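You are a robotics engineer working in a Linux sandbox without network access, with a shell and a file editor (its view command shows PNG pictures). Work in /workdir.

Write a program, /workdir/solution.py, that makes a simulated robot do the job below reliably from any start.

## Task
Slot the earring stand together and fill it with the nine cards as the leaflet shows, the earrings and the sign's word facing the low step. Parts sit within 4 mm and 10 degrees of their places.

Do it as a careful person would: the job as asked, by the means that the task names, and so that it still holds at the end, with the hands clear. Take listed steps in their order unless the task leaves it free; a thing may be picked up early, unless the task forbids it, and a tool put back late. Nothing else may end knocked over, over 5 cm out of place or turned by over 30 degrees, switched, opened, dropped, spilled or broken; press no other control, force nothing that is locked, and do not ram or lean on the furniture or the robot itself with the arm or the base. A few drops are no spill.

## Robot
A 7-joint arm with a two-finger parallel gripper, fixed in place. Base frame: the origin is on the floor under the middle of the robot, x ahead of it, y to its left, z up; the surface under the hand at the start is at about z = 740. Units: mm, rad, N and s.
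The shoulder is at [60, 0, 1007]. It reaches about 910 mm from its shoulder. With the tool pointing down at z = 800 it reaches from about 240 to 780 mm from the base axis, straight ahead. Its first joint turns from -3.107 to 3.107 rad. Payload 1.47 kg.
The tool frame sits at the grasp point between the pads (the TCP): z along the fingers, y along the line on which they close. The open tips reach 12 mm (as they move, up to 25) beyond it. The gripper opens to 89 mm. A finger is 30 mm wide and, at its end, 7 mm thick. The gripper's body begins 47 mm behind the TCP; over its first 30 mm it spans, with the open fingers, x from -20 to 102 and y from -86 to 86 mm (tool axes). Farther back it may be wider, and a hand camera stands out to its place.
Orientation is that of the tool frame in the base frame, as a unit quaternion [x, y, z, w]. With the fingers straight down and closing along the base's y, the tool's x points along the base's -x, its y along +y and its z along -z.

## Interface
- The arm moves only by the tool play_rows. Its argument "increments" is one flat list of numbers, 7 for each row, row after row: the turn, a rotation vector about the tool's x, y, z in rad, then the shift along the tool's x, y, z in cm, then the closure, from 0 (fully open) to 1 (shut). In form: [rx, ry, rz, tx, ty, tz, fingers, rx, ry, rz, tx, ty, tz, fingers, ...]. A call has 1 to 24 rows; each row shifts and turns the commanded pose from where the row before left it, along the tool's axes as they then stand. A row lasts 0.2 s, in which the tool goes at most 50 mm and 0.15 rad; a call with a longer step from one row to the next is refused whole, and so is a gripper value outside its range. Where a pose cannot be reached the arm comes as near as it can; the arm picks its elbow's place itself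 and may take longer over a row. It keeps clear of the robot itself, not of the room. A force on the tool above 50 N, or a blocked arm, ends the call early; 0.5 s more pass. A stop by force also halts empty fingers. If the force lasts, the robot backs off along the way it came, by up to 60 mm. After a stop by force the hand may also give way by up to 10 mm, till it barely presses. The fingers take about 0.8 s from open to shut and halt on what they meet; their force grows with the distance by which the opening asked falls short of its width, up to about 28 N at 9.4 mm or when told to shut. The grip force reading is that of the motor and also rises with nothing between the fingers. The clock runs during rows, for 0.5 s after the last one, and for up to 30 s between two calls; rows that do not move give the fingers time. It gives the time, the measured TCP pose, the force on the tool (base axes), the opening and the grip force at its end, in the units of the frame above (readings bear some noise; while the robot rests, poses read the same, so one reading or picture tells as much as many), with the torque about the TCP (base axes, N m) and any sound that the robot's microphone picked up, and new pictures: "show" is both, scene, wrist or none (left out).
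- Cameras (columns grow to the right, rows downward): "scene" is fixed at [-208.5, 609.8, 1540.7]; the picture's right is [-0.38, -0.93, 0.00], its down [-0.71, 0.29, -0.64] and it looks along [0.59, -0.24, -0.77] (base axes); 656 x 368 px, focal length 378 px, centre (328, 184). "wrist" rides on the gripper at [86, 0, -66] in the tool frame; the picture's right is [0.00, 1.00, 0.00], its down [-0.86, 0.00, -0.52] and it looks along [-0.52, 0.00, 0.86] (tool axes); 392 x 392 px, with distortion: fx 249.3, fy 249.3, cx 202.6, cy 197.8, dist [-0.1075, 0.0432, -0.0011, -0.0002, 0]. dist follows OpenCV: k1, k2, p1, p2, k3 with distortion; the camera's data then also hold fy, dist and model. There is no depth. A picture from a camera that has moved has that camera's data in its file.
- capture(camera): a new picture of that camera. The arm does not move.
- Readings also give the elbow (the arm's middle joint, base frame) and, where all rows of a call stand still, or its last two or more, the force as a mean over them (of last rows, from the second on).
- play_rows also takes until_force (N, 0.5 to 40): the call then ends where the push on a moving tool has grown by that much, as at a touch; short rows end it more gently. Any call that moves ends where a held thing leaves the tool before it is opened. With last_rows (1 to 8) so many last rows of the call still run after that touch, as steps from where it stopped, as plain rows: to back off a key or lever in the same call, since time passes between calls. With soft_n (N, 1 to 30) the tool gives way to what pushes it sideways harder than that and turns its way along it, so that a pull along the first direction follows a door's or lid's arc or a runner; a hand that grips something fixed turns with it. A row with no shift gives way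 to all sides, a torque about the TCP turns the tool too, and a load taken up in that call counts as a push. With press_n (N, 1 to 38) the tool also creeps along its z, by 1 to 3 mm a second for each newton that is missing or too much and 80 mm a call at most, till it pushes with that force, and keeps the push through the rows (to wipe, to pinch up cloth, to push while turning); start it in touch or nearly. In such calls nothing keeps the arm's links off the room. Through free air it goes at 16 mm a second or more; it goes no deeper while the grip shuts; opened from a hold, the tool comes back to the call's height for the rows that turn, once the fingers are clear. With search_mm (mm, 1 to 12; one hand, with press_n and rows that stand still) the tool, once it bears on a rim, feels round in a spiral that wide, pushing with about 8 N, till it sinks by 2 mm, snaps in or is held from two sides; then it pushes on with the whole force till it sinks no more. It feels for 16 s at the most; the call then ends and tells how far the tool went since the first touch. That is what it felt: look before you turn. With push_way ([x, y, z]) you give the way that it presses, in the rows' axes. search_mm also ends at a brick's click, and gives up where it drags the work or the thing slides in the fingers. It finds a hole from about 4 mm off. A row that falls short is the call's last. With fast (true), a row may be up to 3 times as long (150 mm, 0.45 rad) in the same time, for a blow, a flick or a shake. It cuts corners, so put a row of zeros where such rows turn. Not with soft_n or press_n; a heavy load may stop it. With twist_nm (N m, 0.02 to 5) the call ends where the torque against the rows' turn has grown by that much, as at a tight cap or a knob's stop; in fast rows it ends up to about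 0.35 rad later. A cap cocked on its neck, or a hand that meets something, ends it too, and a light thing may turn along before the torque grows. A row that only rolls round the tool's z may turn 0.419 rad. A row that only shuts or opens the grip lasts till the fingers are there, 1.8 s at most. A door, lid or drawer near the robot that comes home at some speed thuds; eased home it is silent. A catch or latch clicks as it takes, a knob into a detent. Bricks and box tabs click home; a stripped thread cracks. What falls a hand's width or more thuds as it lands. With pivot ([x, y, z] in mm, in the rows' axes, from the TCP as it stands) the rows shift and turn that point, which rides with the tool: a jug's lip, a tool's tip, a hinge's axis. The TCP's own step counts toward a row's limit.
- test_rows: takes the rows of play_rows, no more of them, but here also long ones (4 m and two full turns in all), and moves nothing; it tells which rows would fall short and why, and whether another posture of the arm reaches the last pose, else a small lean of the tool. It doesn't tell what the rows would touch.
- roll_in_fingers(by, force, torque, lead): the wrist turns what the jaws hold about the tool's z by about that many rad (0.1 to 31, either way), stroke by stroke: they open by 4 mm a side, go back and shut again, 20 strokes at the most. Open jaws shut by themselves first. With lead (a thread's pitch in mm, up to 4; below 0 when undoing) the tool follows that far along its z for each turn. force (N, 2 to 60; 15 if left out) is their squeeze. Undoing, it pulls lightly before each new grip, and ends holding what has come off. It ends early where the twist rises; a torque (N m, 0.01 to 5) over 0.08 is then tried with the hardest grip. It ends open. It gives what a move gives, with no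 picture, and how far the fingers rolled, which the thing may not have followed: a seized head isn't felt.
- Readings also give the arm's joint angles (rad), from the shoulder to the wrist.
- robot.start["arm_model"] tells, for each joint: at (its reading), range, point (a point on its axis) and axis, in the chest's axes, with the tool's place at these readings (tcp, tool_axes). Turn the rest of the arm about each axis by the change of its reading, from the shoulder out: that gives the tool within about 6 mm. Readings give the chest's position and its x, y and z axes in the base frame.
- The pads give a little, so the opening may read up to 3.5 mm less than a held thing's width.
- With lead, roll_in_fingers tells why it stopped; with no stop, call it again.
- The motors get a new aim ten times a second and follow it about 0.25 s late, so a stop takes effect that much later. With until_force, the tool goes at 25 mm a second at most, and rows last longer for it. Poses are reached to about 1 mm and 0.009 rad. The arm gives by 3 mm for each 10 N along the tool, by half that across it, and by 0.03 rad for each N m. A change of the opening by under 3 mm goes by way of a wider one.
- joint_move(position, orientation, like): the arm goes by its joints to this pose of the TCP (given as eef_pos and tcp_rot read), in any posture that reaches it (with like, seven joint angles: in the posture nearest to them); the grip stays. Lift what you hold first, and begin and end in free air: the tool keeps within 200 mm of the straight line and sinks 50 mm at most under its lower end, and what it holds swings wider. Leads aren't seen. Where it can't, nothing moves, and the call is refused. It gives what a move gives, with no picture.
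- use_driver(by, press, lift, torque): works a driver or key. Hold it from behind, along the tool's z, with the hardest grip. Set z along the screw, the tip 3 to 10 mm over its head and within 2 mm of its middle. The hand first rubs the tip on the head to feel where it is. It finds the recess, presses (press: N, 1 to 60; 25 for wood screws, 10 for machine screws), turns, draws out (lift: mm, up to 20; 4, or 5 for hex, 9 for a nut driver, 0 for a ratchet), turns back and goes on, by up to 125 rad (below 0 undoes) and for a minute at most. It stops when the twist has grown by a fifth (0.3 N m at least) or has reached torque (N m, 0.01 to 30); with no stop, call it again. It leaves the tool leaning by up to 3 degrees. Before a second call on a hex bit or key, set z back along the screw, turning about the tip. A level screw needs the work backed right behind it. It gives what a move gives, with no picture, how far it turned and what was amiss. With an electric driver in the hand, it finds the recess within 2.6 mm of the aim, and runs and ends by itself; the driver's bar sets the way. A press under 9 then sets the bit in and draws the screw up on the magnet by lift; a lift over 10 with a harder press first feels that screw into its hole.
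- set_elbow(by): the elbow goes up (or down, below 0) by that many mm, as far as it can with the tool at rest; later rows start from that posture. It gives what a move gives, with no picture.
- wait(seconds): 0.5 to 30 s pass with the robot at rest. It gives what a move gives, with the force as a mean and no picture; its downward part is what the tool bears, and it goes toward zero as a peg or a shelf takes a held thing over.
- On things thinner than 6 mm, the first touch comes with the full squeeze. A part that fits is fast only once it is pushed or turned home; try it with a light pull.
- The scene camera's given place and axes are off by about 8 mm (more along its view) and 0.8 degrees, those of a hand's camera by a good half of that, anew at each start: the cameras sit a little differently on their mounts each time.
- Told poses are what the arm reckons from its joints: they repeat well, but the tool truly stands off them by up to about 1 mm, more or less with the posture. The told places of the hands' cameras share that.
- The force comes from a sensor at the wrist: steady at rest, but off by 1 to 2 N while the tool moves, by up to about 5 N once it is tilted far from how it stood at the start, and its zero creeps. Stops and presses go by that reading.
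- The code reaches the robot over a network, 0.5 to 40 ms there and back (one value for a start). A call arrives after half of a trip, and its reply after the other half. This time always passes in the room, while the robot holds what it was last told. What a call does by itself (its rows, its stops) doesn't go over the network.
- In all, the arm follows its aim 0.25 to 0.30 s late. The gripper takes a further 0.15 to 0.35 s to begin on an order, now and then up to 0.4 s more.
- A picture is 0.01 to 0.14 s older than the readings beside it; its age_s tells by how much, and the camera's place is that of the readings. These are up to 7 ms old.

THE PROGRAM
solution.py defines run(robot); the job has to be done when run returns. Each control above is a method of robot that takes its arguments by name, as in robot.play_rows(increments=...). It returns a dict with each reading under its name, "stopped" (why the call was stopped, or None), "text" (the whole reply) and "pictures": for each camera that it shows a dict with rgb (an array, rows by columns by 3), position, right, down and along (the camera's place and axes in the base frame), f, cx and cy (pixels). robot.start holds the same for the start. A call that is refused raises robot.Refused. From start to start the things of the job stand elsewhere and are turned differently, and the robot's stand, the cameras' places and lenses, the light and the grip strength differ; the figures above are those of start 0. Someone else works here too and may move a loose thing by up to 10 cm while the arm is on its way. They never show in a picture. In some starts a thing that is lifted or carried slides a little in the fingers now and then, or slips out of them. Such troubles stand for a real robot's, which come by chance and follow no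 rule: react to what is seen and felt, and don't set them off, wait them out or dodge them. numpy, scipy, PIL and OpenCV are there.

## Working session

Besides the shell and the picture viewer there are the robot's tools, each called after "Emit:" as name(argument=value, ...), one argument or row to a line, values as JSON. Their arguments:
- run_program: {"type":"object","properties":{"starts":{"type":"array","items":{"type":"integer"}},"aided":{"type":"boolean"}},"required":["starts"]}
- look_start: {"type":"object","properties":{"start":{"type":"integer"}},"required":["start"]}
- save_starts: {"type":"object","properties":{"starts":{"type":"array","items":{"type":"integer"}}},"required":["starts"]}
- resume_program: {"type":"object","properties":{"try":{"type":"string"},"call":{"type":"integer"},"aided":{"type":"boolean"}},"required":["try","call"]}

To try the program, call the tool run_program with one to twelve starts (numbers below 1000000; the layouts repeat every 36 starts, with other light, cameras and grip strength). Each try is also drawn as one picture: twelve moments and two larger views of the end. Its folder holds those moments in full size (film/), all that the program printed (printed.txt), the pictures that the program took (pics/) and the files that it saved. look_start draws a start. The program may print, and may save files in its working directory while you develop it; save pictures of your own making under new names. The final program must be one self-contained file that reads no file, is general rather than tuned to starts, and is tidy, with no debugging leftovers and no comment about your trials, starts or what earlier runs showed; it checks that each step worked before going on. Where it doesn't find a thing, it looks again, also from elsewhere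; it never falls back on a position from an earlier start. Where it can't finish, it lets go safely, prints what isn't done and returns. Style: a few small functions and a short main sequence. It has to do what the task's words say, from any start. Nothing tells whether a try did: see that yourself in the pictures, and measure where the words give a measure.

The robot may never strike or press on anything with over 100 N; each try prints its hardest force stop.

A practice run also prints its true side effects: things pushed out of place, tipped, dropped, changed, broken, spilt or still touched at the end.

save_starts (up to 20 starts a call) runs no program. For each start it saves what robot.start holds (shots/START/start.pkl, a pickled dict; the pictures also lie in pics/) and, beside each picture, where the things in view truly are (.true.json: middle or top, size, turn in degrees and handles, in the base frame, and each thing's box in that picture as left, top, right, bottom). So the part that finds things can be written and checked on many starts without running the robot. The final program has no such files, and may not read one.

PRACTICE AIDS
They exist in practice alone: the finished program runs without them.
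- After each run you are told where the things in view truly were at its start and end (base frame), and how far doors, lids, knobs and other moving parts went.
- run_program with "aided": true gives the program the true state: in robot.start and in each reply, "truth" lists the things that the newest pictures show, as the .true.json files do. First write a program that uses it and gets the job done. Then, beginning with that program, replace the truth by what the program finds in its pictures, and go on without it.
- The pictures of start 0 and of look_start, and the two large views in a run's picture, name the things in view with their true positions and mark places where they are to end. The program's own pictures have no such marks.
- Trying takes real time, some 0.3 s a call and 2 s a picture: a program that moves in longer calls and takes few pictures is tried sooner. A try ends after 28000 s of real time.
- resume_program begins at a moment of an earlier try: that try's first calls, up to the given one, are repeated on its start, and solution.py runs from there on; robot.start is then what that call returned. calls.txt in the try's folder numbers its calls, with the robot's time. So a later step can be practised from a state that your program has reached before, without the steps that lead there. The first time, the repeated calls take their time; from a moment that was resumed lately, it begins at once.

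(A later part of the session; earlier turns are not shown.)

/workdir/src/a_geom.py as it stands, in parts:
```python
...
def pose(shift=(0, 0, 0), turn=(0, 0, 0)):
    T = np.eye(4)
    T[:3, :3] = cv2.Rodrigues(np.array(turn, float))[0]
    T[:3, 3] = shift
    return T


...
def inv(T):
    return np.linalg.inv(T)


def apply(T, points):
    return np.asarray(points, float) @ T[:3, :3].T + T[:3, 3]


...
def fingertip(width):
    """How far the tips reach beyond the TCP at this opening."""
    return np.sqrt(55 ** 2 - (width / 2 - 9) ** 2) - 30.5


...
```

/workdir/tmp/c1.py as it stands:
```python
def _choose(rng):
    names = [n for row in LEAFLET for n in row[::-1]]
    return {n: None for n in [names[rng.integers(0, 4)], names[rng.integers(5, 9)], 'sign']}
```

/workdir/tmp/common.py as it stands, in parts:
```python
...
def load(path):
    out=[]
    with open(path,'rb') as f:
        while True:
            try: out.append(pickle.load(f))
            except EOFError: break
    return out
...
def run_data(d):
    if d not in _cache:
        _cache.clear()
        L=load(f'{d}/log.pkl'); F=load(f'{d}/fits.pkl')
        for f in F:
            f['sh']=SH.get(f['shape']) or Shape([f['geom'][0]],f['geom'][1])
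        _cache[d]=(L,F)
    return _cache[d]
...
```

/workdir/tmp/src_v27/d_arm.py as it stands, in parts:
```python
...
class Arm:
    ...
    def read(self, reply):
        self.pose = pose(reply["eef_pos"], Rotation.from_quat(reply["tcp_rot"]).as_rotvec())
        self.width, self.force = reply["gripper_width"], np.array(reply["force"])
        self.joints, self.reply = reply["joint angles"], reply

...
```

```bash
cd /workdir && cat > tmp/t38.py <<'E'
exec(open('/workdir/tmp/common.py').read())
for d in sys.argv[1:]:
    t=open(d+'/calls.txt').read()
    L,F=run_data(d)
    for i,(n,k,r) in enumerate(L):
        if 'press_n' in k:
            f=[f for f in F if f['n']<i and f['who']=='pick'][-1]; C=f['T']
            name=[s for s in load(d+'/states.pkl') if s['n']<i][-1]['name']
            P=[pose(L[j][2]['eef_pos'],Rotation.from_quat(L[j][2]['tcp_rot']).as_rotvec()) for j in range(i-1,i+3)]
            R=[L[j][2] for j in range(i-1,i+3)]
            w=R[1]['gripper_width']; tips=apply(inv(C)@P[1],[(0,s*w/2,fingertip(w)) for s in(-1,1)])
            if abs(tips[0,0])+abs(tips[0,2]-28)>abs(tips[1,0])+abs(tips[1,2]-28): tips=tips[::-1]
            print(d[5:8],d.split('start')[1],i,name.ljust(11),'n',C[2,1].round(2),'z',round(apply(C,f['sh'].middle)[2]-752),'in',tips[0].round(),'out',tips[1].round(),'dz',[round(p[2,3]-P[0][2,3],1) for p in P[1:3]],'Fz',[round(x['force'][2]-R[0]['force'][2],1) for x in R[1:3]],'w',[x['gripper_width'] for x in R[2:]],R[2]['gripper_force'])
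E
OMP_NUM_THREADS=1 python tmp/t38.py runs/034* runs/032_start116 runs/02[5678]* | tr -s ' ' | sed 's/np.float64//g'
```

```text
034 100 318 teal disc n 0.92 z 14 in [ 5. -2. 28.] out [-23. -6. 28.] dz [(-3.9), (-0.3)] Fz [2.3, 8.4] w [12.7, 0.0] 22.6
034 100 356 teal bar n 0.99 z 21 in [ 3. -0. 18.] out [22. -5. -1.] dz [(-2.2), (0.8)] Fz [3.6, 6.4] w [15.7, 1.9] 22.8
034 100 443 teal disc n 0.96 z 13 in [-5. -1. 20.] out [23. -6. 20.] dz [(-4.0), (-0.1)] Fz [3.0, 9.2] w [13.2, 1.9] 22.7
034 135 813 sign n -0.93 z 9 in [16. -3. 15.] out [16. 4. 44.] dz [(-3.6), (-4.7)] Fz [1.5, -0.4] w [0.0, 0.0] 21.4
034 69 362 red bar n 1.0 z 8 in [-2. 0. 18.] out [-22. -5. -1.] dz [(-2.1), (-2.0)] Fz [1.7, 1.0] w [0.0, 0.0] 22.2
034 69 390 red bar n 1.0 z 8 in [ 3. 0. 18.] out [22. -5. -1.] dz [(-1.8), (-1.6)] Fz [0.5, 2.0] w [0.0, 0.0] 22.9
034 69 417 red bar n 1.0 z 8 in [-5. 0. 28.] out [22. -5. 28.] dz [(-2.7), (-1.0)] Fz [2.5, 4.8] w [0.0, 0.0] 22.0
034 69 445 red bar n 1.0 z 7 in [ 5. 0. 27.] out [-23. -5. 27.] dz [(-1.6), (-0.3)] Fz [2.3, 3.6] w [0.0, 0.0] 22.1
034 69 472 red bar n 1.0 z 8 in [ 2. 0. 38.] out [22. -4. 57.] dz [(-1.7), (-2.0)] Fz [0.8, 0.5] w [0.0, 0.0] 21.3
034 69 500 red bar n 1.0 z 8 in [-3. -0. 37.] out [-23. -5. 57.] dz [(-2.8), (-2.3)] Fz [2.6, 1.4] w [0.0, 0.0] 20.7
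034 70 404 red drop n 1.0 z 17 in [-5. 2. 20.] out [23. -3. 20.] dz [(-3.0), (-2.0)] Fz [2.4, 4.9] w [0.0, 0.0] 17.6
034 70 433 red drop n 1.0 z 17 in [ 5. 1. 27.] out [-23. -4. 27.] dz [(-4.2), (-2.6)] Fz [2.3, 3.5] w [0.0, 0.0] 18.8
034 70 459 red drop n 1.0 z 19 in [ 5. -0. 29.] out [-23. -5. 29.] dz [(-4.6), (-2.9)] Fz [2.3, 4.5] w [0.0, 0.0] 16.6
034 71 288 yellow bar n 0.87 z 3 in [ 5. 2. 28.] out [-23. -3. 28.] dz [(-2.2), (-1.6)] Fz [2.5, 3.7] w [0.0, 0.0] 21.9
034 71 315 yellow bar n 0.87 z 3 in [ 5. 2. 28.] out [-23. -3. 28.] dz [(-2.2), (-2.1)] Fz [2.4, 3.1] w [0.0, 0.0] 21.9
034 71 345 yellow bar n 0.86 z 4 in [ 5. 1. 28.] out [-22. -4. 27.] dz [(-3.4), (-2.3)] Fz [1.9, 1.4] w [0.0, 0.0] 22.8
034 71 377 yellow bar n 0.9 z 2 in [-4. 2. 29.] out [23. -2. 29.] dz [(-2.4), (-1.8)] Fz [1.5, 2.3] w [0.0, 0.0] 23.0
034 71 403 yellow bar n 0.91 z 1 in [-4. 2. 28.] out [24. -3. 28.] dz [(-2.9), (-3.1)] Fz [0.6, 0.0] w [0.0, 0.0] 20.9
032 116 402 yellow disc n 1.0 z 7 in [ 3. -0. 38.] out [23. -5. 58.] dz [(-2.6), (1.2)] Fz [0.7, 9.3] w [12.0, 2.0] 27.6
027 46 26 teal disc n 0.15 z 35 in [436. -50. 8.] out [464. -50. 3.] dz [(-3.6), (1.1)] Fz [2.8, 9.7] w [9.6, 2.0] 28.1
027 46 46 teal disc n 0.15 z 35 in [436. -46. 7.] out [437. -74. 6.] dz [(-3.7), (0.3)] Fz [2.4, 9.4] w [11.3, 2.9] 27.7
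027 46 66 teal disc n 0.15 z 35 in [433. -53. 8.] out [434. -82. 8.] dz [(-4.4), (-1.0)] Fz [2.3, 11.3] w [11.9, 2.0] 28.1
027 46 87 teal disc n 0.15 z 35 in [446. -52. 8.] out [464. -53. 3.] dz [(-4.6), (-4.9)] Fz [2.9, 0.2] w [0.0, 0.0] 22.9
027 46 107 teal disc n 0.15 z 35 in [427. -46. 7.] out [427. -30. -0.] dz [(-5.2), (-3.5)] Fz [2.3, 5.1] w [0.0, 0.0] 22.4
027 46 126 teal disc n 0.15 z 35 in [397. -58. 3.] out [438. -56. 8.] dz [(-5.9), (0.1)] Fz [3.1, 12.7] w [25.2, 2.0] 25.2
027 46 147 teal disc n 0.15 z 35 in [392. -54. 3.] out [417. -53. 8.] dz [(-4.1), (0.9)] Fz [2.8, 9.3] w [9.6, 2.0] 27.7
027 46 167 teal disc n 0.15 z 35 in [432. -53. 8.] out [432. -30. -1.] dz [(-4.1), (-0.7)] Fz [2.6, 8.8] w [10.4, 2.3] 27.9
028 64 265 red disc n -1.0 z 15 in [ 4. -7. 20.] out [-24. -2. 20.] dz [(0.0), (1.6)] Fz [0.2, 3.0] w [0.0, 0.0] 21.8
028 64 293 red disc n -1.0 z 16 in [-5. -5. 28.] out [23. -1. 28.] dz [(-0.9), (0.5)] Fz [0.7, 3.0] w [0.0, 0.0] 21.1
028 64 321 red disc n -1.0 z 15 in [-4. -6. 28.] out [24. -1. 28.] dz [(-0.2), (1.4)] Fz [0.8, 4.6] w [0.0, 0.0] 22.1
028 64 398 teal bar n 1.0 z 16 in [-3. 5. 39.] out [-22. 0. 58.] dz [(-0.1), (1.8)] Fz [0.7, 1.4] w [0.0, 0.0] 21.8
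028 64 424 teal bar n 1.0 z 16 in [-3. 5. 38.] out [-23. 0. 58.] dz [(0.0), (1.5)] Fz [-0.2, 2.4] w [0.0, 0.0] 22.5
028 64 453 teal bar n 1.0 z 15 in [ 7. 8. 26.] out [ 7. 3. -3.] dz [(0.0), (-0.8)] Fz [-0.5, -0.4] w [0.0, 0.0] 20.3
028 64 506 yellow bar n 0.91 z 2 in [-5. 1. 28.] out [23. -4. 28.] dz [(-3.0), (1.2)] Fz [2.7, 8.9] w [9.6, 1.9] 28.0
028 64 537 yellow bar n 0.96 z 12 in [ 5. 2. 27.] out [-23. -3. 27.] dz [(-3.9), (-5.8)] Fz [2.0, 0.4] w [0.0, 0.0] 22.6
028 64 565 yellow bar n 0.95 z 12 in [16. 0. 26.] out [16. -4. -2.] dz [(-3.4), (-4.5)] Fz [2.4, 0.1] w [0.0, 0.0] 22.8
028 64 593 red disc n -1.0 z 16 in [ 0. -5. 25.] out [ 0. -0. -3.] dz [(0.0), (1.9)] Fz [-0.6, 1.7] w [0.0, 0.0] 22.6
028 64 620 red disc n -1.0 z 16 in [-0. -5. 31.] out [-0. -0. 58.] dz [(0.0), (0.5)] Fz [0.2, 0.8] w [0.0, 0.0] 21.5
028 64 649 red disc n -1.0 z 16 in [ 0. -5. 25.] out [ 0. -0. -3.] dz [(0.4), (2.3)] Fz [-1.0, 1.2] w [0.0, 0.0] 22.0
028 64 677 red disc n -1.0 z 16 in [16. -5. 25.] out [16. -0. -2.] dz [(0.0), (1.4)] Fz [-1.2, 1.0] w [0.0, 0.0] 22.1
028 64 705 teal bar n 1.0 z 16 in [16. 5. 31.] out [16. -0. 59.] dz [(-0.2), (1.6)] Fz [1.5, 5.2] w [0.0, 0.0] 22.3
028 64 732 teal bar n 1.0 z 16 in [16. 5. 26.] out [16. -0. -3.] dz [(-0.1), (2.0)] Fz [0.7, 4.0] w [0.0, 0.0] 22.3
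028 64 760 teal bar n 1.0 z 15 in [ 8. 6. 31.] out [ 8. 1. 59.] dz [(0.0), (1.5)] Fz [0.2, 2.9] w [0.0, 0.0] 20.8
028 64 790 teal bar n 1.0 z 15 in [-16. 5. 30.] out [-16. 0. 59.] dz [(0.0), (2.3)] Fz [-0.4, 3.1] w [0.0, 0.0] 22.0
028 64 820 yellow bar n 0.95 z 12 in [-6. 3. 28.] out [23. -2. 28.] dz [(-3.2), (-3.2)] Fz [0.5, -0.5] w [0.0, 0.0] 22.0
028 64 849 yellow bar n 0.95 z 12 in [ 5. 2. 27.] out [-23. -3. 27.] dz [(-3.9), (-0.7)] Fz [1.7, 7.9] w [8.7, 1.9] 27.7
028 64 876 yellow bar n 0.94 z 12 in [ 5. 2. 28.] out [-23. -2. 28.] dz [(-3.7), (-0.5)] Fz [0.5, 7.4] w [8.1, 0.0] 28.0
028 64 904 yellow bar n 0.92 z 13 in [-15. 5. 25.] out [-15. 0. -3.] dz [(-1.3), (-1.5)] Fz [0.8, 0.1] w [0.0, 0.0] 22.9
028 64 931 red disc n 0.92 z 12 in [16. 5. 31.] out [16. 0. 59.] dz [(-1.0), (-1.0)] Fz [0.7, -0.1] w [0.0, 0.0] 22.8
028 64 958 red disc n 0.93 z 12 in [-16. 5. 25.] out [-15. -0. -3.] dz [(-1.8), (-2.9)] Fz [0.4, -0.4] w [0.0, 0.0] 21.4
028 64 984 red disc n 0.93 z 12 in [ 4. 5. 28.] out [-23. 0. 28.] dz [(-0.8), (-1.7)] Fz [1.2, -0.2] w [0.0, 0.0] 23.0
028 64 1028 teal bar n 1.0 z 16 in [16. 5. 25.] out [16. -0. -3.] dz [(-0.1), (1.6)] Fz [0.4, 3.9] w [0.0, 0.0] 23.0
028 64 1057 teal bar n 1.0 z 16 in [-16. 5. 25.] out [-16. 0. -3.] dz [(0.1), (1.8)] Fz [-1.7, 0.9] w [0.0, 0.0] 22.1
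028 64 1086 teal bar n 1.0 z 16 in [-0. 5. 25.] out [-0. 0. -2.] dz [(0.0), (1.7)] Fz [0.2, 1.9] w [0.0, 0.0] 21.6
028 64 1113 teal bar n 1.0 z 16 in [ 0. 5. 25.] out [ 0. 0. -3.] dz [(0.0), (1.8)] Fz [-1.5, 2.3] w [0.0, 0.0] 22.1
028 64 1141 yellow bar n 1.0 z 15 in [-7. 6. 31.] out [-7. 1. 59.] dz [(0.1), (1.4)] Fz [-2.7, 0.2] w [0.0, 0.0] 23.5
028 64 1171 yellow bar n 1.0 z 16 in [-0. 5. 25.] out [-0. 0. -3.] dz [(0.2), (1.9)] Fz [1.4, 3.6] w [0.0, 0.0] 22.8
028 64 1200 yellow bar n 1.0 z 15 in [-8. 5. 25.] out [-8. 0. -3.] dz [(0.0), (1.6)] Fz [-1.6, 1.0] w [0.0, 0.0] 22.3
028 64 1226 yellow bar n 1.0 z 16 in [15. 5. 30.] out [15. 0. 59.] dz [(0.0), (1.1)] Fz [-1.0, 1.0] w [0.0, 0.0] 22.6
028 65 426 sign n 1.0 z 17 in [ 0. -8. 41.] out [ 0. -1. 2.] dz [(-6.9), (-3.2)] Fz [2.8, 7.7] w [4.4, 4.0] 25.5
028 66 226 teal disc n -1.0 z 18 in [ 0. -3. 30.] out [ 0. 2. 58.] dz [(-0.9), (-0.2)] Fz [1.0, 2.2] w [0.0, 0.0] 18.5
028 66 664 sign n -1.0 z 5 in [-1. -3. 37.] out [-1. 3. -3.] dz [(-2.2), (-2.4)] Fz [2.5, 1.4] w [0.0, 0.0] 19.2
028 66 692 sign n -1.0 z 4 in [-74. -4. 26.] out [-101. 3. -2.] dz [(-2.3), (-1.5)] Fz [0.7, 2.0] w [0.0, 0.0] 19.1
028 66 721 sign n -1.0 z 5 in [-74. -3. 26.] out [-102. 4. -2.] dz [(-3.3), (-2.4)] Fz [2.5, 2.8] w [0.0, 0.0] 19.5
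028 66 750 sign n -1.0 z 4 in [63. -7. 29.] out [102. 0. 29.] dz [(-3.4), (-3.8)] Fz [0.5, 1.7] w [0.0, 0.0] 18.9
028 66 780 sign n -1.0 z 4 in [74. -6. 26.] out [102. 1. -2.] dz [(-2.7), (-2.6)] Fz [2.5, 3.4] w [0.0, 0.0] 17.7
028 67 781 teal drop n 0.43 z 52 in [-1. -6. 27.] out [ -1. -11. -1.] dz [(-4.5), (-4.4)] Fz [0.1, -0.6] w [0.0, 0.0] 21.2
```

```bash
cd /workdir && cp -r src tmp/src_v28 && wc -l src/*.py tmp/dbg.py tmp/slip.py tmp/c1.py && ls runs | tail -8 && cat tmp/build.sh
```

```text
  256 src/a_geom.py
  202 src/b_vision.py
  189 src/c_search.py
  128 src/d_arm.py
  126 src/e_bench.py
  271 src/f_survey.py
  565 src/g_hand.py
   67 tmp/dbg.py
   50 tmp/slip.py
    3 tmp/c1.py
 1857 total
032_start121
032_start125
032_start135
034_start100
034_start135
034_start69
034_start70
034_start71
cd /workdir; cat src/*.py tmp/dbg.py > solution.py; python -m pyflakes solution.py 2>/dev/null | head
```

```bash
cd /workdir && cat src/g_hand.py
```

```text
# ---------------------------------------------------------------- handling

@dataclass
class Grip:
    """A way to hold a part. Its poses are the tool's in the part's frame.

    The fingers come from above to at, feel on till they press, shut, and go through lifts. The part
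    then hangs as taken says; held is the same, or the deeper grip that it needs before it is seated.
    """
    cost: float
    above: np.ndarray
    at: np.ndarray
    lifts: list
    taken: np.ndarray
    held: np.ndarray
    thickness: float
    opening: float
    release: float
    retreat: np.ndarray
    press: float = 0.0


def grips(spots, top, low, thickness, gaps, leans=(0,), hinge=0.0, face=np.eye(4), extra=0.0,
          pitches=np.arange(-5, 6) * 0.15):
    """Grips from above at spots along x, with the fingers from the height top down to low."""
    for x, side, pitch, lean, gap in itertools.product(spots, (0, np.pi), pitches, leans, gaps):
        corner = 16 * abs(np.sin(pitch))
        tool = pose((x, 0, low + corner), (0, 0, side)) @ DOWN @ turned(y=pitch) @ pose((0, 0, -fingertip(thickness)))
        leaning = pose((0, 0, hinge), (lean, 0, 0)) @ pose((0, 0, -hinge)) @ tool
        cost = extra + abs(x - spots[0]) / 60 + abs(pitch - 0.04) + 4 * abs(lean) + 0.3 * gaps.index(gap)
        if top - low - corner > 4:
            yield Grip(cost, face @ raised(leaning, top - low + 15), face @ leaning, [], face @ tool, face @ tool,
                       thickness, thickness + 2 * gap, thickness + 2 * gap, face[:3, 2] * 1.3 * (top - low + 15))


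def rail_grips(T):
    along, leans, turns = (0, 18, -18, 36, -36, 54, -54, 78, -78, 100, -100), (0, 0.2, -0.2), upper_face(T)
    face = turned(x=turns * np.pi / 2)
    top, thickness = (12, 18) if turns % 2 else (9, 24)
    shallow = grips(along, top, top - 5.5, thickness, [4, 2], face=face, extra=0.4)
    if turns == 0:
        low = min(-6 + 14 * abs(T[2, 1]), 0)
        return [*grips(along, top, low, thickness, [6, 3.5, 1.8], leans, low), *shallow]
    return [*grips(along, top, top - 9, thickness, [4, 2], leans, top - 9, face), *shallow]


def edge_pinches(grip, edge, width, length):
    """The grip for a part that lies: slanting fingers pinch its jutting edge and raise it till it lines up.

    The frame edge lies at the middle of that edge's underside, with z away from the part and y upward.
    """
    held, tip = inv(edge) @ grip.held, fingertip(grip.thickness)
    depth = -apply(held, [(-16, 0, tip), (16, 0, tip)])[:, 2].min()
    pressing = (2, np.arccos((grip.thickness + 2.8) / 28), 2)
    for deepest, slope, press in [*itertools.product((9, 6.5, 4), (0, 0.2, 0.4, 0.55, 0.7, 0.85, 1), [0]), pressing]:
        shallow = raised(held, depth - deepest)
        x, _, z = apply(inv(shallow), np.outer(np.linspace(-0.35, 0.35, 15), (width, 0, 0))).T
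        bite = np.minimum(tip - z, 16 - abs(x)).max()
        if bite < min(3.5, 0.8 * deepest):
            continue
        skewed = grip.thickness / np.cos(slope) + deepest * np.tan(slope)
        tool = turned(x=-slope) @ pose((0, (skewed - grip.thickness) / 2, 0)) @ shallow
        lifts = [edge @ pose((0, length * np.sin(a), length * (np.cos(a) - 1))) @ tool for a in np.linspace(0, slope, 10)]
        risk = 0.9 if press else 6 * slope ** 2 / bite + (9 - bite) / 20
        yield replace(grip, cost=grip.cost + 0.3 + risk, opening=skewed + (5 if press else 8), press=press,
                      above=lifts[0] @ pose((0, 0, -deepest - 20)), at=lifts[0] @ pose((0, 0, -1.5 if press else 0)),
                      lifts=lifts, taken=edge @ shallow)


PINCHES = {SIDE: ([62], 35.5, 10), CARD: ([0], 16, 8), SIGN: ([0, 18, -18, 36, -36], 25, 10)}


def pinches(shape, T, turns=None):
    """Grips on the faces of a flat part: those that can seat it, or any at the edge so many quarter turns on."""
    face, half = turned(y=(turns or 0) * np.pi / 2), shape.plate[0, 3]
    x, _, z = apply(inv(face), shape.corners).T
    top, ends, lean = z.max(), x[z > z.max() - 1], (T @ face)[2, 1]
    spots, depth, gap = PINCHES[shape]
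    spots = spots if turns is None else ends.mean() + np.array([0, 8, -8, 16, -16][:1 + int(np.ptp(ends) / 10)])
    leans = (0, 0.07, -0.07, 0.14, -0.14) if shape is SIGN else (0,)
    yield from grips(spots, top, top - depth, 2 * half, [gap, 3], leans, z.min() + 6, face)
    if abs(lean) > 0.3 and shape is not SIDE:
        edge = face @ pose((ends.mean(), 0, top), (0, 0, np.pi * (lean < 0))) @ pose((0, -half, 0))
        for grip in grips(spots, top, top - depth, 2 * half, [gap], face=face):
            yield from (pinch for pinch in edge_pinches(grip, edge, np.ptp(ends), np.ptp(z))
                        if not (pinch.press and shape is CARD and lean < 0))


def flat_grips(shape, T):
    """Grips on a flat part that lies: across a side or the sign, or on a card's earrings."""
    face = turned(x=-np.sign(T[2, 1]) * np.pi / 2)
    if shape is CARD:
        return list(grips([0], 16, 1, 22, [8], face=pose((0, 0, 27)) @ face)) * int(T[2, 1] < 0)
    if shape is SIGN:
        return list(grips((0, 25, -25, 50, -50), 14, -1.5, 42, [8], face=pose((0, 0, 21)) @ face))
    return [*grips([0], 14, -2, 72.5, [7], face=pose((-8, 0, 24.7)) @ face),
            *grips([0], 14, -2, 18, [8], face=pose((64.7, 0, 116)) @ face @ turned(z=np.pi / 2), extra=0.2)]


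def post_grips(T):
    """Slanting grips across the post of a side that lies, with which it can be stood up."""
    face = pose((64.7, 0, 125), (0, 0, -np.sign(T[2, 1]) * np.pi / 2)) @ turned(y=-np.pi / 2)
    options = [grips((0, 12, -12), 6, low, 18, [8], face=face, extra=0.4 + low / 15, pitches=(0.6, 0.75, 0.9, 1.05))
               for low in (-15, -11, -7)]
    return [grip for grip in itertools.chain(*options) if grip.held[2, 2] < 0]


EASY, HOVER = 1.5, 22.0
GIVE = 0.5  # The arm yields outward as it pushes down.
PROBES = [(0, 0), (0, 0), (2.5, 0), (-2.5, 0), (0, 0), (5, 0), (-5, 0), (0, 0), (0, 2), (0, -2), (8, 0), (-8, 0)]
DEPTH = {SIDE: 11.5, RAIL: 11, CARD: 9, SIGN: 24}
PLAY = {SIDE: (1.5, 1, 0.5, 0.012, 0.003, 0.008), RAIL: (3, 3, 1, 0.005, 0.005, 0.02),
        CARD: (0.7, 1, 0.5, 0.045, 0.004, 0.01), SIGN: (0.1, 1, 0.3, 0.02, 0.003, 0.008)}


def target(part):
    """Where the part is to sit, by the parts that bear it."""
    left, right = (apply(s.pose @ inv(s.place) @ part.place, (x, 0, 0))
                   for s, x in ((part.supports[0], -SIDE_X), (part.supports[-1], SIDE_X)))
    return pose((left + right) / 2, (0, 0, np.arctan2(*(right - left)[1::-1])))


def strain(bench, tools, width, obstacles):
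    """What it costs to have the hand at these poses, for want of reach or room."""
    spare = min(bench.arm.spare_reach(tool) for tool in tools)
    if spare < 4:
        return np.inf
    body = np.concatenate([solids(tool, BODY) for tool in tools])
    gap = min(bench.room(tools, width, obstacles, enough=3), clearance(body, obstacles, 8) - 5)
    return 0.02 * max(25 - spare, 0) + max(2.5 - gap, 0)


def plan(bench, options, start, goals, obstacles):
    """The cheapest of these grips and goals with room and reach at both ends, as (cost, grip, goal)."""
    best = (4.0, None, None)
    for grip in sorted(options, key=lambda g: g.cost):
        if grip.cost > best[0]:
            break
        taking = strain(bench, [start @ T for T in (grip.above, grip.at, *grip.lifts[-1:])], grip.opening, obstacles)
        taking += 0.4 * sum(np.all(abs(twist(inv(miss) @ start @ grip.at)) < [12] * 3 + [0.35] * 3) for miss in bench.misses)
        for goal in goals * int(grip.cost + taking < best[0]):
            leaving = strain(bench, [goal @ grip.held, raised(goal @ grip.held, 30)], grip.release, obstacles)
            first, last = (bench.arm.heading(tool)[1] for tool in (start @ grip.at, goal @ grip.held))
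            cost = grip.cost + max(taking, leaving) + 0.02 * abs(first - 0.3) + 0.04 * abs(last - first)
            best = min(best, (cost, grip, goal), key=lambda option: option[0])
    return best


def plan_seating(bench, part, start):
    """How to bring the part from the pose start to its seat."""
    if part.shape is RAIL:
        options = rail_grips(start) if upper_face(start) == 0 else []
    else:
        options = pinches(part.shape, start) if part.face_seen else []
    return plan(bench, options, start, both_ways(part, target(part)), bench.obstacles(part))


def ease(bench, rail, obstacles):
    """The cost of the best grip on a rail where it lies."""
    return plan(bench, rail_grips(rail.pose), rail.pose, [rail.pose], obstacles)[0]


def both_ways(part, goal):
    return [goal, goal @ turned(z=np.pi)] if part.shape is RAIL else [goal]


def lose(part, why):
    part.forget()
    raise Trouble(why)


def close_on(bench, part, grip, path):
    """Shut the fingers at the first of these poses, go through the others, and lift the part clear."""
    arm = bench.arm
    arm.grip(0)
    note("shut", arm.width, arm.force)
    arm.play(path[1:], until_force=12)
    note("gripped", part.name, arm.width, arm.force, arm.reply["gripper_force"], round(grip.cost, 2), len(path))
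    off_centre = untwist(twist(inv(arm.pose) @ path[-1]) * (1, 0, 1, 0, 1, 0) * (len(path) == 1))
    bench.held, bench.grip, bench.hold, bench.origin = part, grip, off_centre @ inv(grip.taken), arm.pose
    if not 0.5 * grip.thickness < arm.width < 1.2 * grip.thickness + (7 if part.shape is CARD else 2):
        let_go(bench, part.pose)
        lose(part, "the fingers missed it")
    out = unit((arm.aim @ bench.hold)[:3, :3] @ grip.retreat)
    if not arm.move(pose(20 * out) @ arm.aim if out[2] > 0.9 else raised(arm.aim, 20), 4, until_force=15):
        raise Trouble("it did not come free")


def see_face(bench, part):
    """Measure where an upright flat part stands, which a look along its edge doesn't tell."""
    front = part.pose[:3, 1] * np.sign(part.pose[:3, 1] @ (bench.arm.shoulder - part.pose[:3, 3]))
    for toward in (0.7 * front + (0, 0, 1), -0.5 * front + (0, 0, 1)):
        view = bench.look_at(apply(part.pose, part.shape.middle), toward, 230)
        if bench.refit(part, [view], (8, 1.5, 0.4, 0.015, 0.002, 0.015)):
            return
    lose(part, "it has been moved")


def pick(bench, part, grip):
    arm = bench.arm
    arm.grip(grip.opening)
    bench.misses.append(part.pose @ grip.at)
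    bench.travel(arm.within_reach(part.pose @ grip.above))
    view = arm.look()
    seen = bench.refit(part, [view], PLAY[part.shape])
    if part.shape is RAIL and not (seen and walnut_share(bench, part.pose, [view], bench.others(part)) > 0.7):
        lose(part, "it has been moved")
    above, path = arm.within_reach(part.pose @ grip.above), [part.pose @ T for T in (grip.at, *grip.lifts)]
    arm.move(above)
    if not arm.move(path[0], 4, until_force=5) and np.linalg.norm((arm.pose - path[0])[:3, 3]) > 3:
        arm.move(above)
        lose(part, "the fingers met something")
    if grip.press:
        arm.press(grip.press)
        path = [pose((arm.aim - path[1])[:3, 3]) @ T for T in path]
    close_on(bench, part, grip, path)
    bench.misses.pop()


def free_spots(bench):
    """Level frames on the mat and on the base where there may be room to put a part down."""
    return [bench.board.pose @ pose((x, y, 0)) for x, y in ((0, -130), (245, -95))] + [bench.base.pose @ pose((20, 0, 0))]


def square_up(bench):
    """Stand the held flat part on its bottom edge, so that it can be gripped afresh."""
    arm, part, grip, obstacles = bench.arm, bench.held, bench.grip, bench.obstacles(bench.held)
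    upright = raised(pose(-part.place[:3, 3]) @ part.place, -part.shape.corners[:, 2].min())
    stands = vacant([spot @ upright for spot in free_spots(bench)], part.shape, obstacles)
    if not stands:
        return
    stand = min(stands, key=lambda T: strain(bench, [T @ grip.held, raised(T @ grip.held, 30)], grip.release, obstacles))
    bench.travel(raised(stand @ inv(bench.hold), HOVER + 5))
    arm.move(raised(stand @ inv(bench.hold), -8), 3, until_force=2.5)
    note("squared", (arm.pose @ bench.hold - stand)[:3, 3].round(1))
    if part.shape is CARD:
        arm.grip(grip.thickness + 5)
        arm.move(stand @ grip.held, 3, until_force=3)
        close_on(bench, part, replace(grip, taken=grip.held, lifts=[]), [stand @ grip.held])
    else:
        let_go(bench, stand)
        see_face(bench, part)
        take(bench, part)


def see_hold(bench, view):
    """Measure how far a held rail or side has slid or swung. Cards and the sign show too little."""
    part = bench.held
    if part.shape in (RAIL, SIDE):
        shape, sigma = (RAIL, (1.2, 0.4, 1.5, 0.003, 0.008, 0.003)) if part.shape is RAIL else \
            (SIDE_FOOT, (0.3, 0.2, 0.3, 0.001, 0.008, 0.001))
        pads = pose(apply(inv(bench.hold), (0, 0, 15)))
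        options = [view], bench.others(part), sigma, pads[:3, 3]
        firm, firm_score = fit(shape, part.pose, *options)
        swings = [raised(part.pose, -sag) @ pads @ turned(y=0.02 * k) @ inv(pads)
                  for k in range(-5, 6) for sag in ((0, 5) if part.shape is RAIL else (0,))]
        slid, slid_score = best_fit(shape, swings, *options)
        note("hold", part.name, round(firm_score, 2), round(slid_score, 2), (twist(inv(part.pose) @ (slid if slid_score > firm_score + 0.1 else firm)) * K).round(1))
        bench.hold = inv(bench.arm.pose) @ (slid if slid_score > firm_score + 0.1 else firm)


def line_up(bench, part):
    """Hold the part over its place and measure both. Gives the tool's pose that seats it."""
    for _ in range(4):
        above = raised(target(part) @ inv(bench.hold), DEPTH[part.shape] + HOVER)
        if np.linalg.norm((above - bench.arm.aim)[:2, 3]) > 15:
            bench.travel(above)
        else:
            bench.arm.move(above, 5)
        view = bench.arm.look()
        see_hold(bench, view)
        if not see_stand(bench, [view], [levelled(bench.base.pose)], NUDGED):
            find_stand(bench)
            continue
        for support in part.supports:
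            bench.refit(support, [view], (0.4, 0.4, 0.3, 0.005, 0.002, 0.003))
        home = target(part) @ inv(bench.hold)
        if np.linalg.norm((home - above)[:2, 3]) < 8:
            return home
    raise Trouble("it could not be lined up")


def push_home(arm, home):
    """Go down gently, giving way to the slot's bevel, until the part bears. Gives how far short it stays."""
    unloaded, short, start = arm.force, np.inf, arm.aim
    for force in (4, 4, 5, 5, 6, 6):
        arm.play([start] + arm.line(start, raised(home, -2.5), 1.5) + [raised(home, -2.5)], until_force=force)
        before, short = short, arm.pose[2, 3] - home[2, 3]
        aside = (arm.force - unloaded) * (1, 1, 0)
        note("   push", round(short, 1), (home[:3, :3].T @ aside).round(1))
        if short < 2 or short > before - 0.5 and np.linalg.norm(aside) < 0.35:
            break
        home = pose(0.7 * aside / max(np.linalg.norm(aside), 0.5)) @ home
        start = raised(home, short + 0.5)
    return short


def let_go(bench, rest):
    """Open the fingers and draw them off the part, which is then expected at the pose rest."""
    arm, part, grip = bench.arm, bench.held, bench.grip
    back = (arm.aim @ bench.hold)[:3, :3] @ grip.retreat
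    arm.grip(grip.release)
    bench.held, part.pose = None, rest
    arm.move(arm.within_reach(pose(back) @ arm.aim), 8)


def insert(bench, part):
    """Feel the part into its slot. After a miss it may have slid in the fingers, so it is gripped afresh."""
    arm = bench.arm
    for count, offset in enumerate(PROBES):
        if bench.grip.lifts or count % 3 == 1 and part.shape is not RAIL:
            square_up(bench)
        home = line_up(bench, part)
        home = pose(target(part)[:3, :2] @ offset + GIVE * unit((arm.shoulder - home[:3, 3]) * (1, 1, 0))) @ home
        above = raised(home, DEPTH[part.shape] + HOVER)
        arm.move(raised(above, 5 - HOVER), 4, until_force=4)
        short = push_home(arm, home)
        note("inserted", part.name, offset, round(short, 1), arm.force)
        if arm.width < 0.5 * bench.grip.thickness:
            raise Trouble("it slipped out")
        if short < 4:
            return let_go(bench, target(part))
        arm.move(raised(arm.aim, above[2, 3] - arm.aim[2, 3]), 4)
    raise Trouble("it did not go in")


def misfit(part, T):
    """How far a part at T is from sitting in its place, at its ends."""
    tilt = abs(T[2, 0]) + (T[2, 2] < 0.97)
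    return np.linalg.norm((T - target(part))[:3, 3]) + part.shape.corners[:, 0].max() * tilt


def looks_seated(bench, part, view):
    leans = (0.16, 0.08, 0, -0.14) if part.shape is CARD else (0,)
    T, score = best_fit(part.shape, [target(part) @ turned(x=lean) for lean in leans], [view],
                        bench.others(part), (0.7, 0.7, 1.5, 0.02, 0.012, 0.006))
    note("check", part.name, round(score, 2), (twist(inv(target(part)) @ T) * K).round(1))
    return score > SEEN and misfit(part, T) < 3.5


def check_seats(bench, parts):
    """See from the front, and if need be from its left and right, which of these parts sit in their places."""
    middle = np.mean([apply(target(part), part.shape.middle) for part in parts], 0)
    aside = -np.sign(parts[0].place[0, 3]) if parts[0].shape is SIDE else 0
    for part in parts:
        part.pose = target(part) @ turned(x=0.16 * (part.shape is CARD))
    for toward in ((0.6 * aside, -0.5, 1), (-0.4, -0.3, 1), (0.4, -0.6, 1)):
        view = bench.look_at(middle, bench.base.pose[:3, :3] @ toward, 230)
        if not see_stand(bench, [view], [levelled(bench.base.pose)], NUDGED):
            find_stand(bench)
        for part in parts:
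            part.seated = looks_seated(bench, part, view)
        parts = [part for part in parts if not part.seated]
        if not parts:
            return True
    for part in parts:
        part.forget()
    return False


def rail_moves(bench, rail):
    """Grips and goals that stand a rail upright on a free spot, or tip it toward that."""
    turns = upper_face(rail.pose)
    roll = (0, -0.62, -2.0, 0.62)[turns]
    lowest = 12 * abs(np.sin(roll)) + 9 * abs(np.cos(roll))
    spots = [(x, y) for x in (245, 0, 130) for y in (-125, -70, -150, -100, -45)]
    for drop, (x, y) in itertools.product((0.5, 6, 12, 20) if turns else (0.5,), spots):
        goals = [T @ turned(x=roll) for T in both_ways(rail, bench.board.pose @ pose((x, y, lowest + drop)))]
        if clearance(solids(goals[0], RAIL.boxes), bench.others(rail, bench.board)) > 22:
            yield rail_grips(rail.pose), goals


def vacant(poses, shape, obstacles, gaps=(50, 25, 6)):
    """The poses that leave the widest of these gaps round the shape."""
    for gap in gaps:
        roomy = [T for T in poses if clearance(solids(raised(T, gap), shape.boxes), obstacles, gap) > gap - 1]
        if roomy:
            break
    return roomy


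def round_spots(bench, shape, attitude):
    """Poses of the shape in that attitude on the free spots, at all headings."""
    corners = apply(attitude, shape.corners)
    foot = np.r_[(corners.min(0) + corners.max(0))[:2] / 2, corners[:, 2].min()]
    return [spot @ turned(z=k * np.pi / 4) @ pose(-foot) @ attitude for spot in free_spots(bench) for k in range(8)]


def on_ledges(bench, part):
    """Poses at which a flat part lies with its top out over a ledge: the base, or the front card holder."""
    shape, board = part.shape, bench.board.pose
    if shape is SIDE:
        ledges = [bench.base.pose @ pose((20, -160, 0)), board @ pose((0, -260, 0)), board @ pose((245, -260, 0))]
    elif shape is SIGN:
        ledges = [board @ pose((-250, -176, 14))]
    else:
        ledges = [board @ pose((x, -182, 14)) for x, _ in CARD_HOLDERS[:3]]
    lying = (pose((0, 0, shape.plate[0, 3]), (np.pi / 2, 0, 0)) @ turned(z=np.pi * (part.pose[2, 1] < 0))
             @ pose((0, 0, -shape.corners[:, 2].max())))
    return vacant([ledge @ lying for ledge in ledges], shape, bench.obstacles(part), [4])


def plate_moves(bench, part):
    """Grips and goals for a fallen flat part: stand a side up, lay it over a ledge, or else flat and face up."""
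    shape, obstacles = part.shape, bench.obstacles(part)
    ledges = on_ledges(bench, part) if part.face_seen and abs(part.pose[2, 1]) > 0.5 else []
    if shape is SIDE:
        stands = vacant(round_spots(bench, shape, np.eye(4)), shape, obstacles, [6])
        stands = [T for T in stands if plan_seating(bench, part, T)[0] < EASY]
        yield post_grips(part.pose), stands
        ledges = [T for T in ledges if plan(bench, post_grips(T), T, stands, obstacles)[0] < 0.6]
    else:
        ledges = [T for T in ledges if plan_seating(bench, part, T)[0] < 2 * EASY]
    yield flat_grips(shape, part.pose), ledges
    flat = vacant(round_spots(bench, shape, turned(x=-np.pi / 2)), shape, obstacles)
    if part.pose[2, 1] < 0 and not ledges and not vacant([part.pose], shape, obstacles, [25]):
        yield flat_grips(shape, part.pose), vacant(flat, shape, obstacles, [30])
    for turns in (0, 2, 1, 3, 0.5, 1.5, 2.5, 3.5):
        face = turned(y=turns * np.pi / 2)
        hinge = face @ pose((0, 0, apply(inv(face), shape.corners)[:, 2].min()))
        tipped = hinge @ turned(x={SIDE: 0.45, CARD: 0.75, SIGN: 0.95}[shape]) @ inv(hinge)
        yield ([replace(grip, cost=grip.cost + 1.2) for grip in pinches(shape, part.pose, turns)],
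               [T @ tipped for T in flat])


def plan_move(bench, part):
    """How to lay a part down so that it is easier to take, as (cost, grip, goal)."""
    best = (4.0, None, None)
    for options, goals in (rail_moves if part.shape is RAIL else plate_moves)(bench, part):
        best = min(best, plan(bench, options, part.pose, goals, bench.obstacles(part)), key=lambda option: option[0])
        if best[0] < (0.9 if part.shape is RAIL else EASY):
            break
    return best


def move(bench, part, grip, goal):
    """Lay a part down at the goal and see how it has come to lie."""
    note("move", part.name, round(grip.cost, 2), grip.thickness, len(grip.lifts), (twist(inv(bench.board.pose) @ goal) * K).round())
    pick(bench, part, grip)
    bench.travel(raised(goal @ inv(bench.hold), 15))
    bench.arm.move(raised(goal @ inv(bench.hold), -1.5), 2, until_force=2.5)
    let_go(bench, raised(goal, bench.board.pose[2, 3] + 10 - goal[2, 3]) if part.shape is RAIL else goal)
    part.last_seen = goal
    inspect(bench, part, apply(goal, part.shape.middle))


def free_rails(bench):
    """Move the rails that the sides would shut in."""
    for rail in bench.rails:
        if rail.pose is None:
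            find_again(bench, rail)
        now = bench.obstacles(rail, *bench.sides)
        later = np.concatenate([now] + [solids(target(side), SIDE.boxes) for side in bench.sides])
        if ease(bench, rail, later) > max(ease(bench, rail, now) + 0.3, 0.8):
            _, grip, goal = plan_move(bench, rail)
            if grip:
                move(bench, rail, grip, goal)


def choose_rail(bench, rail):
    """Of the loose rails, take the handiest one for this seat."""
    loose = [other for other in bench.rails if other.pose is not None and not other.seated]
    handiest = min(loose, key=lambda other: upper_face(other.pose) % 2 + ease(bench, other, bench.obstacles(other)))
    rail.pose, handiest.pose = handiest.pose, rail.pose
    if rail.last_seen is not None or rail.pose[2, 2] < 1 - 1e-9:
        rail.last_seen = rail.pose
        inspect_rail(bench, rail)


def make_ready(bench, part):
    """Lay the part anew until it can be brought to its seat. Gives the grip and the goal for that."""
    for _ in range(4):
        if part.pose is None:
            raise Trouble("it was not seen")
        cost, grip, goal = plan_seating(bench, part, part.pose)
        move_cost, move_grip, move_goal = plan_move(bench, part) if cost > EASY or grip.press else (cost, None, None)
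        if min(cost, move_cost) >= bench.daring:
            break
        if grip and cost < move_cost + 0.3:
            return grip, goal
        move(bench, part, move_grip, move_goal)
    raise Stuck("there is no room to grip it")


def take(bench, part):
    """Pick the part up in a grip that can seat it. A rail may go in either way round."""
    grip, goal = make_ready(bench, part)
    pick(bench, part, grip)
    flip = inv(target(part)) @ goal
    bench.grip, bench.hold = replace(grip, held=flip @ grip.held), bench.hold @ flip


def recover(bench):
    """Leave the hand empty and clear: put back what it still holds."""
    arm, part = bench.arm, bench.held
    if part and arm.width > 1:
        arm.play(bench.route(raised(bench.origin, HOVER), 20))
        arm.move(bench.origin, 3, until_force=4)
        arm.grip(arm.width + 10)
    if part:
        part.pose, bench.held = arm.pose @ bench.hold, None
        part.forget()
    arm.move(arm.within_reach(raised(arm.aim, 45)), 10)


def put_in(bench, part):
    if part.pose is not None and part.last_seen is not None and part.shape is not RAIL:
        inspect(bench, part, apply(part.pose, part.shape.middle))
    if part.pose is None:
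        find_again(bench, part)
    if part.shape is SIDE:
        free_rails(bench)
    if misfit(part, part.pose) > 3:
        carry_in(bench, part)
    if not check_seats(bench, [part]):
        raise Trouble("it does not sit in its place")


def carry_in(bench, part):
    if part.shape is RAIL:
        choose_rail(bench, part)
    loose = solids_of([other for other in bench.parts[2:] if other is not part and not other.seated])
    if min(clearance(solids(raised(target(part), z), part.shape.boxes), loose) for z in (0, HOVER)) < 0:
        raise Stuck("something lies in its place")
    if part.shape is SIGN and part.last_seen is None:
        see_face(bench, part)
    take(bench, part)
    insert(bench, part)


def place(bench, part):
    """Put a part in, with further tries if that goes wrong."""
    for _ in range(3):
        try:
            return put_in(bench, part)
        except Trouble as trouble:
            print(f"{part.name}: {trouble}")
            recover(bench)
            if isinstance(trouble, Stuck):
                return


def complete(bench, step):
    """Do one of the leaflet's steps. A part that is hard to get at waits till the others have made room."""
    for daring, part in itertools.product((1.2, 2.6, 3.3, 4), step):
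        bench.daring = daring
        if not part.seated and all(support.seated for support in part.supports):
            place(bench, part)
    if not all(part.seated for part in step):
        raise Trouble("The work can't go on.")


def run(robot):
    bench = Bench(robot)
    try:
        survey(bench)
        for step in (bench.sides, *([rail] for rail in bench.rails), bench.cards, [bench.sign]):
            complete(bench, step)
        if not check_seats(bench, bench.parts[:1:-1]):
            complete(bench, bench.parts[2:])
    except Trouble as trouble:
        print(trouble)
    recover(bench)
    missing = [part.name for part in bench.parts[2:] if not part.seated]
    print("Not done: " + ", ".join(missing) if missing else "The stand is complete.")
```

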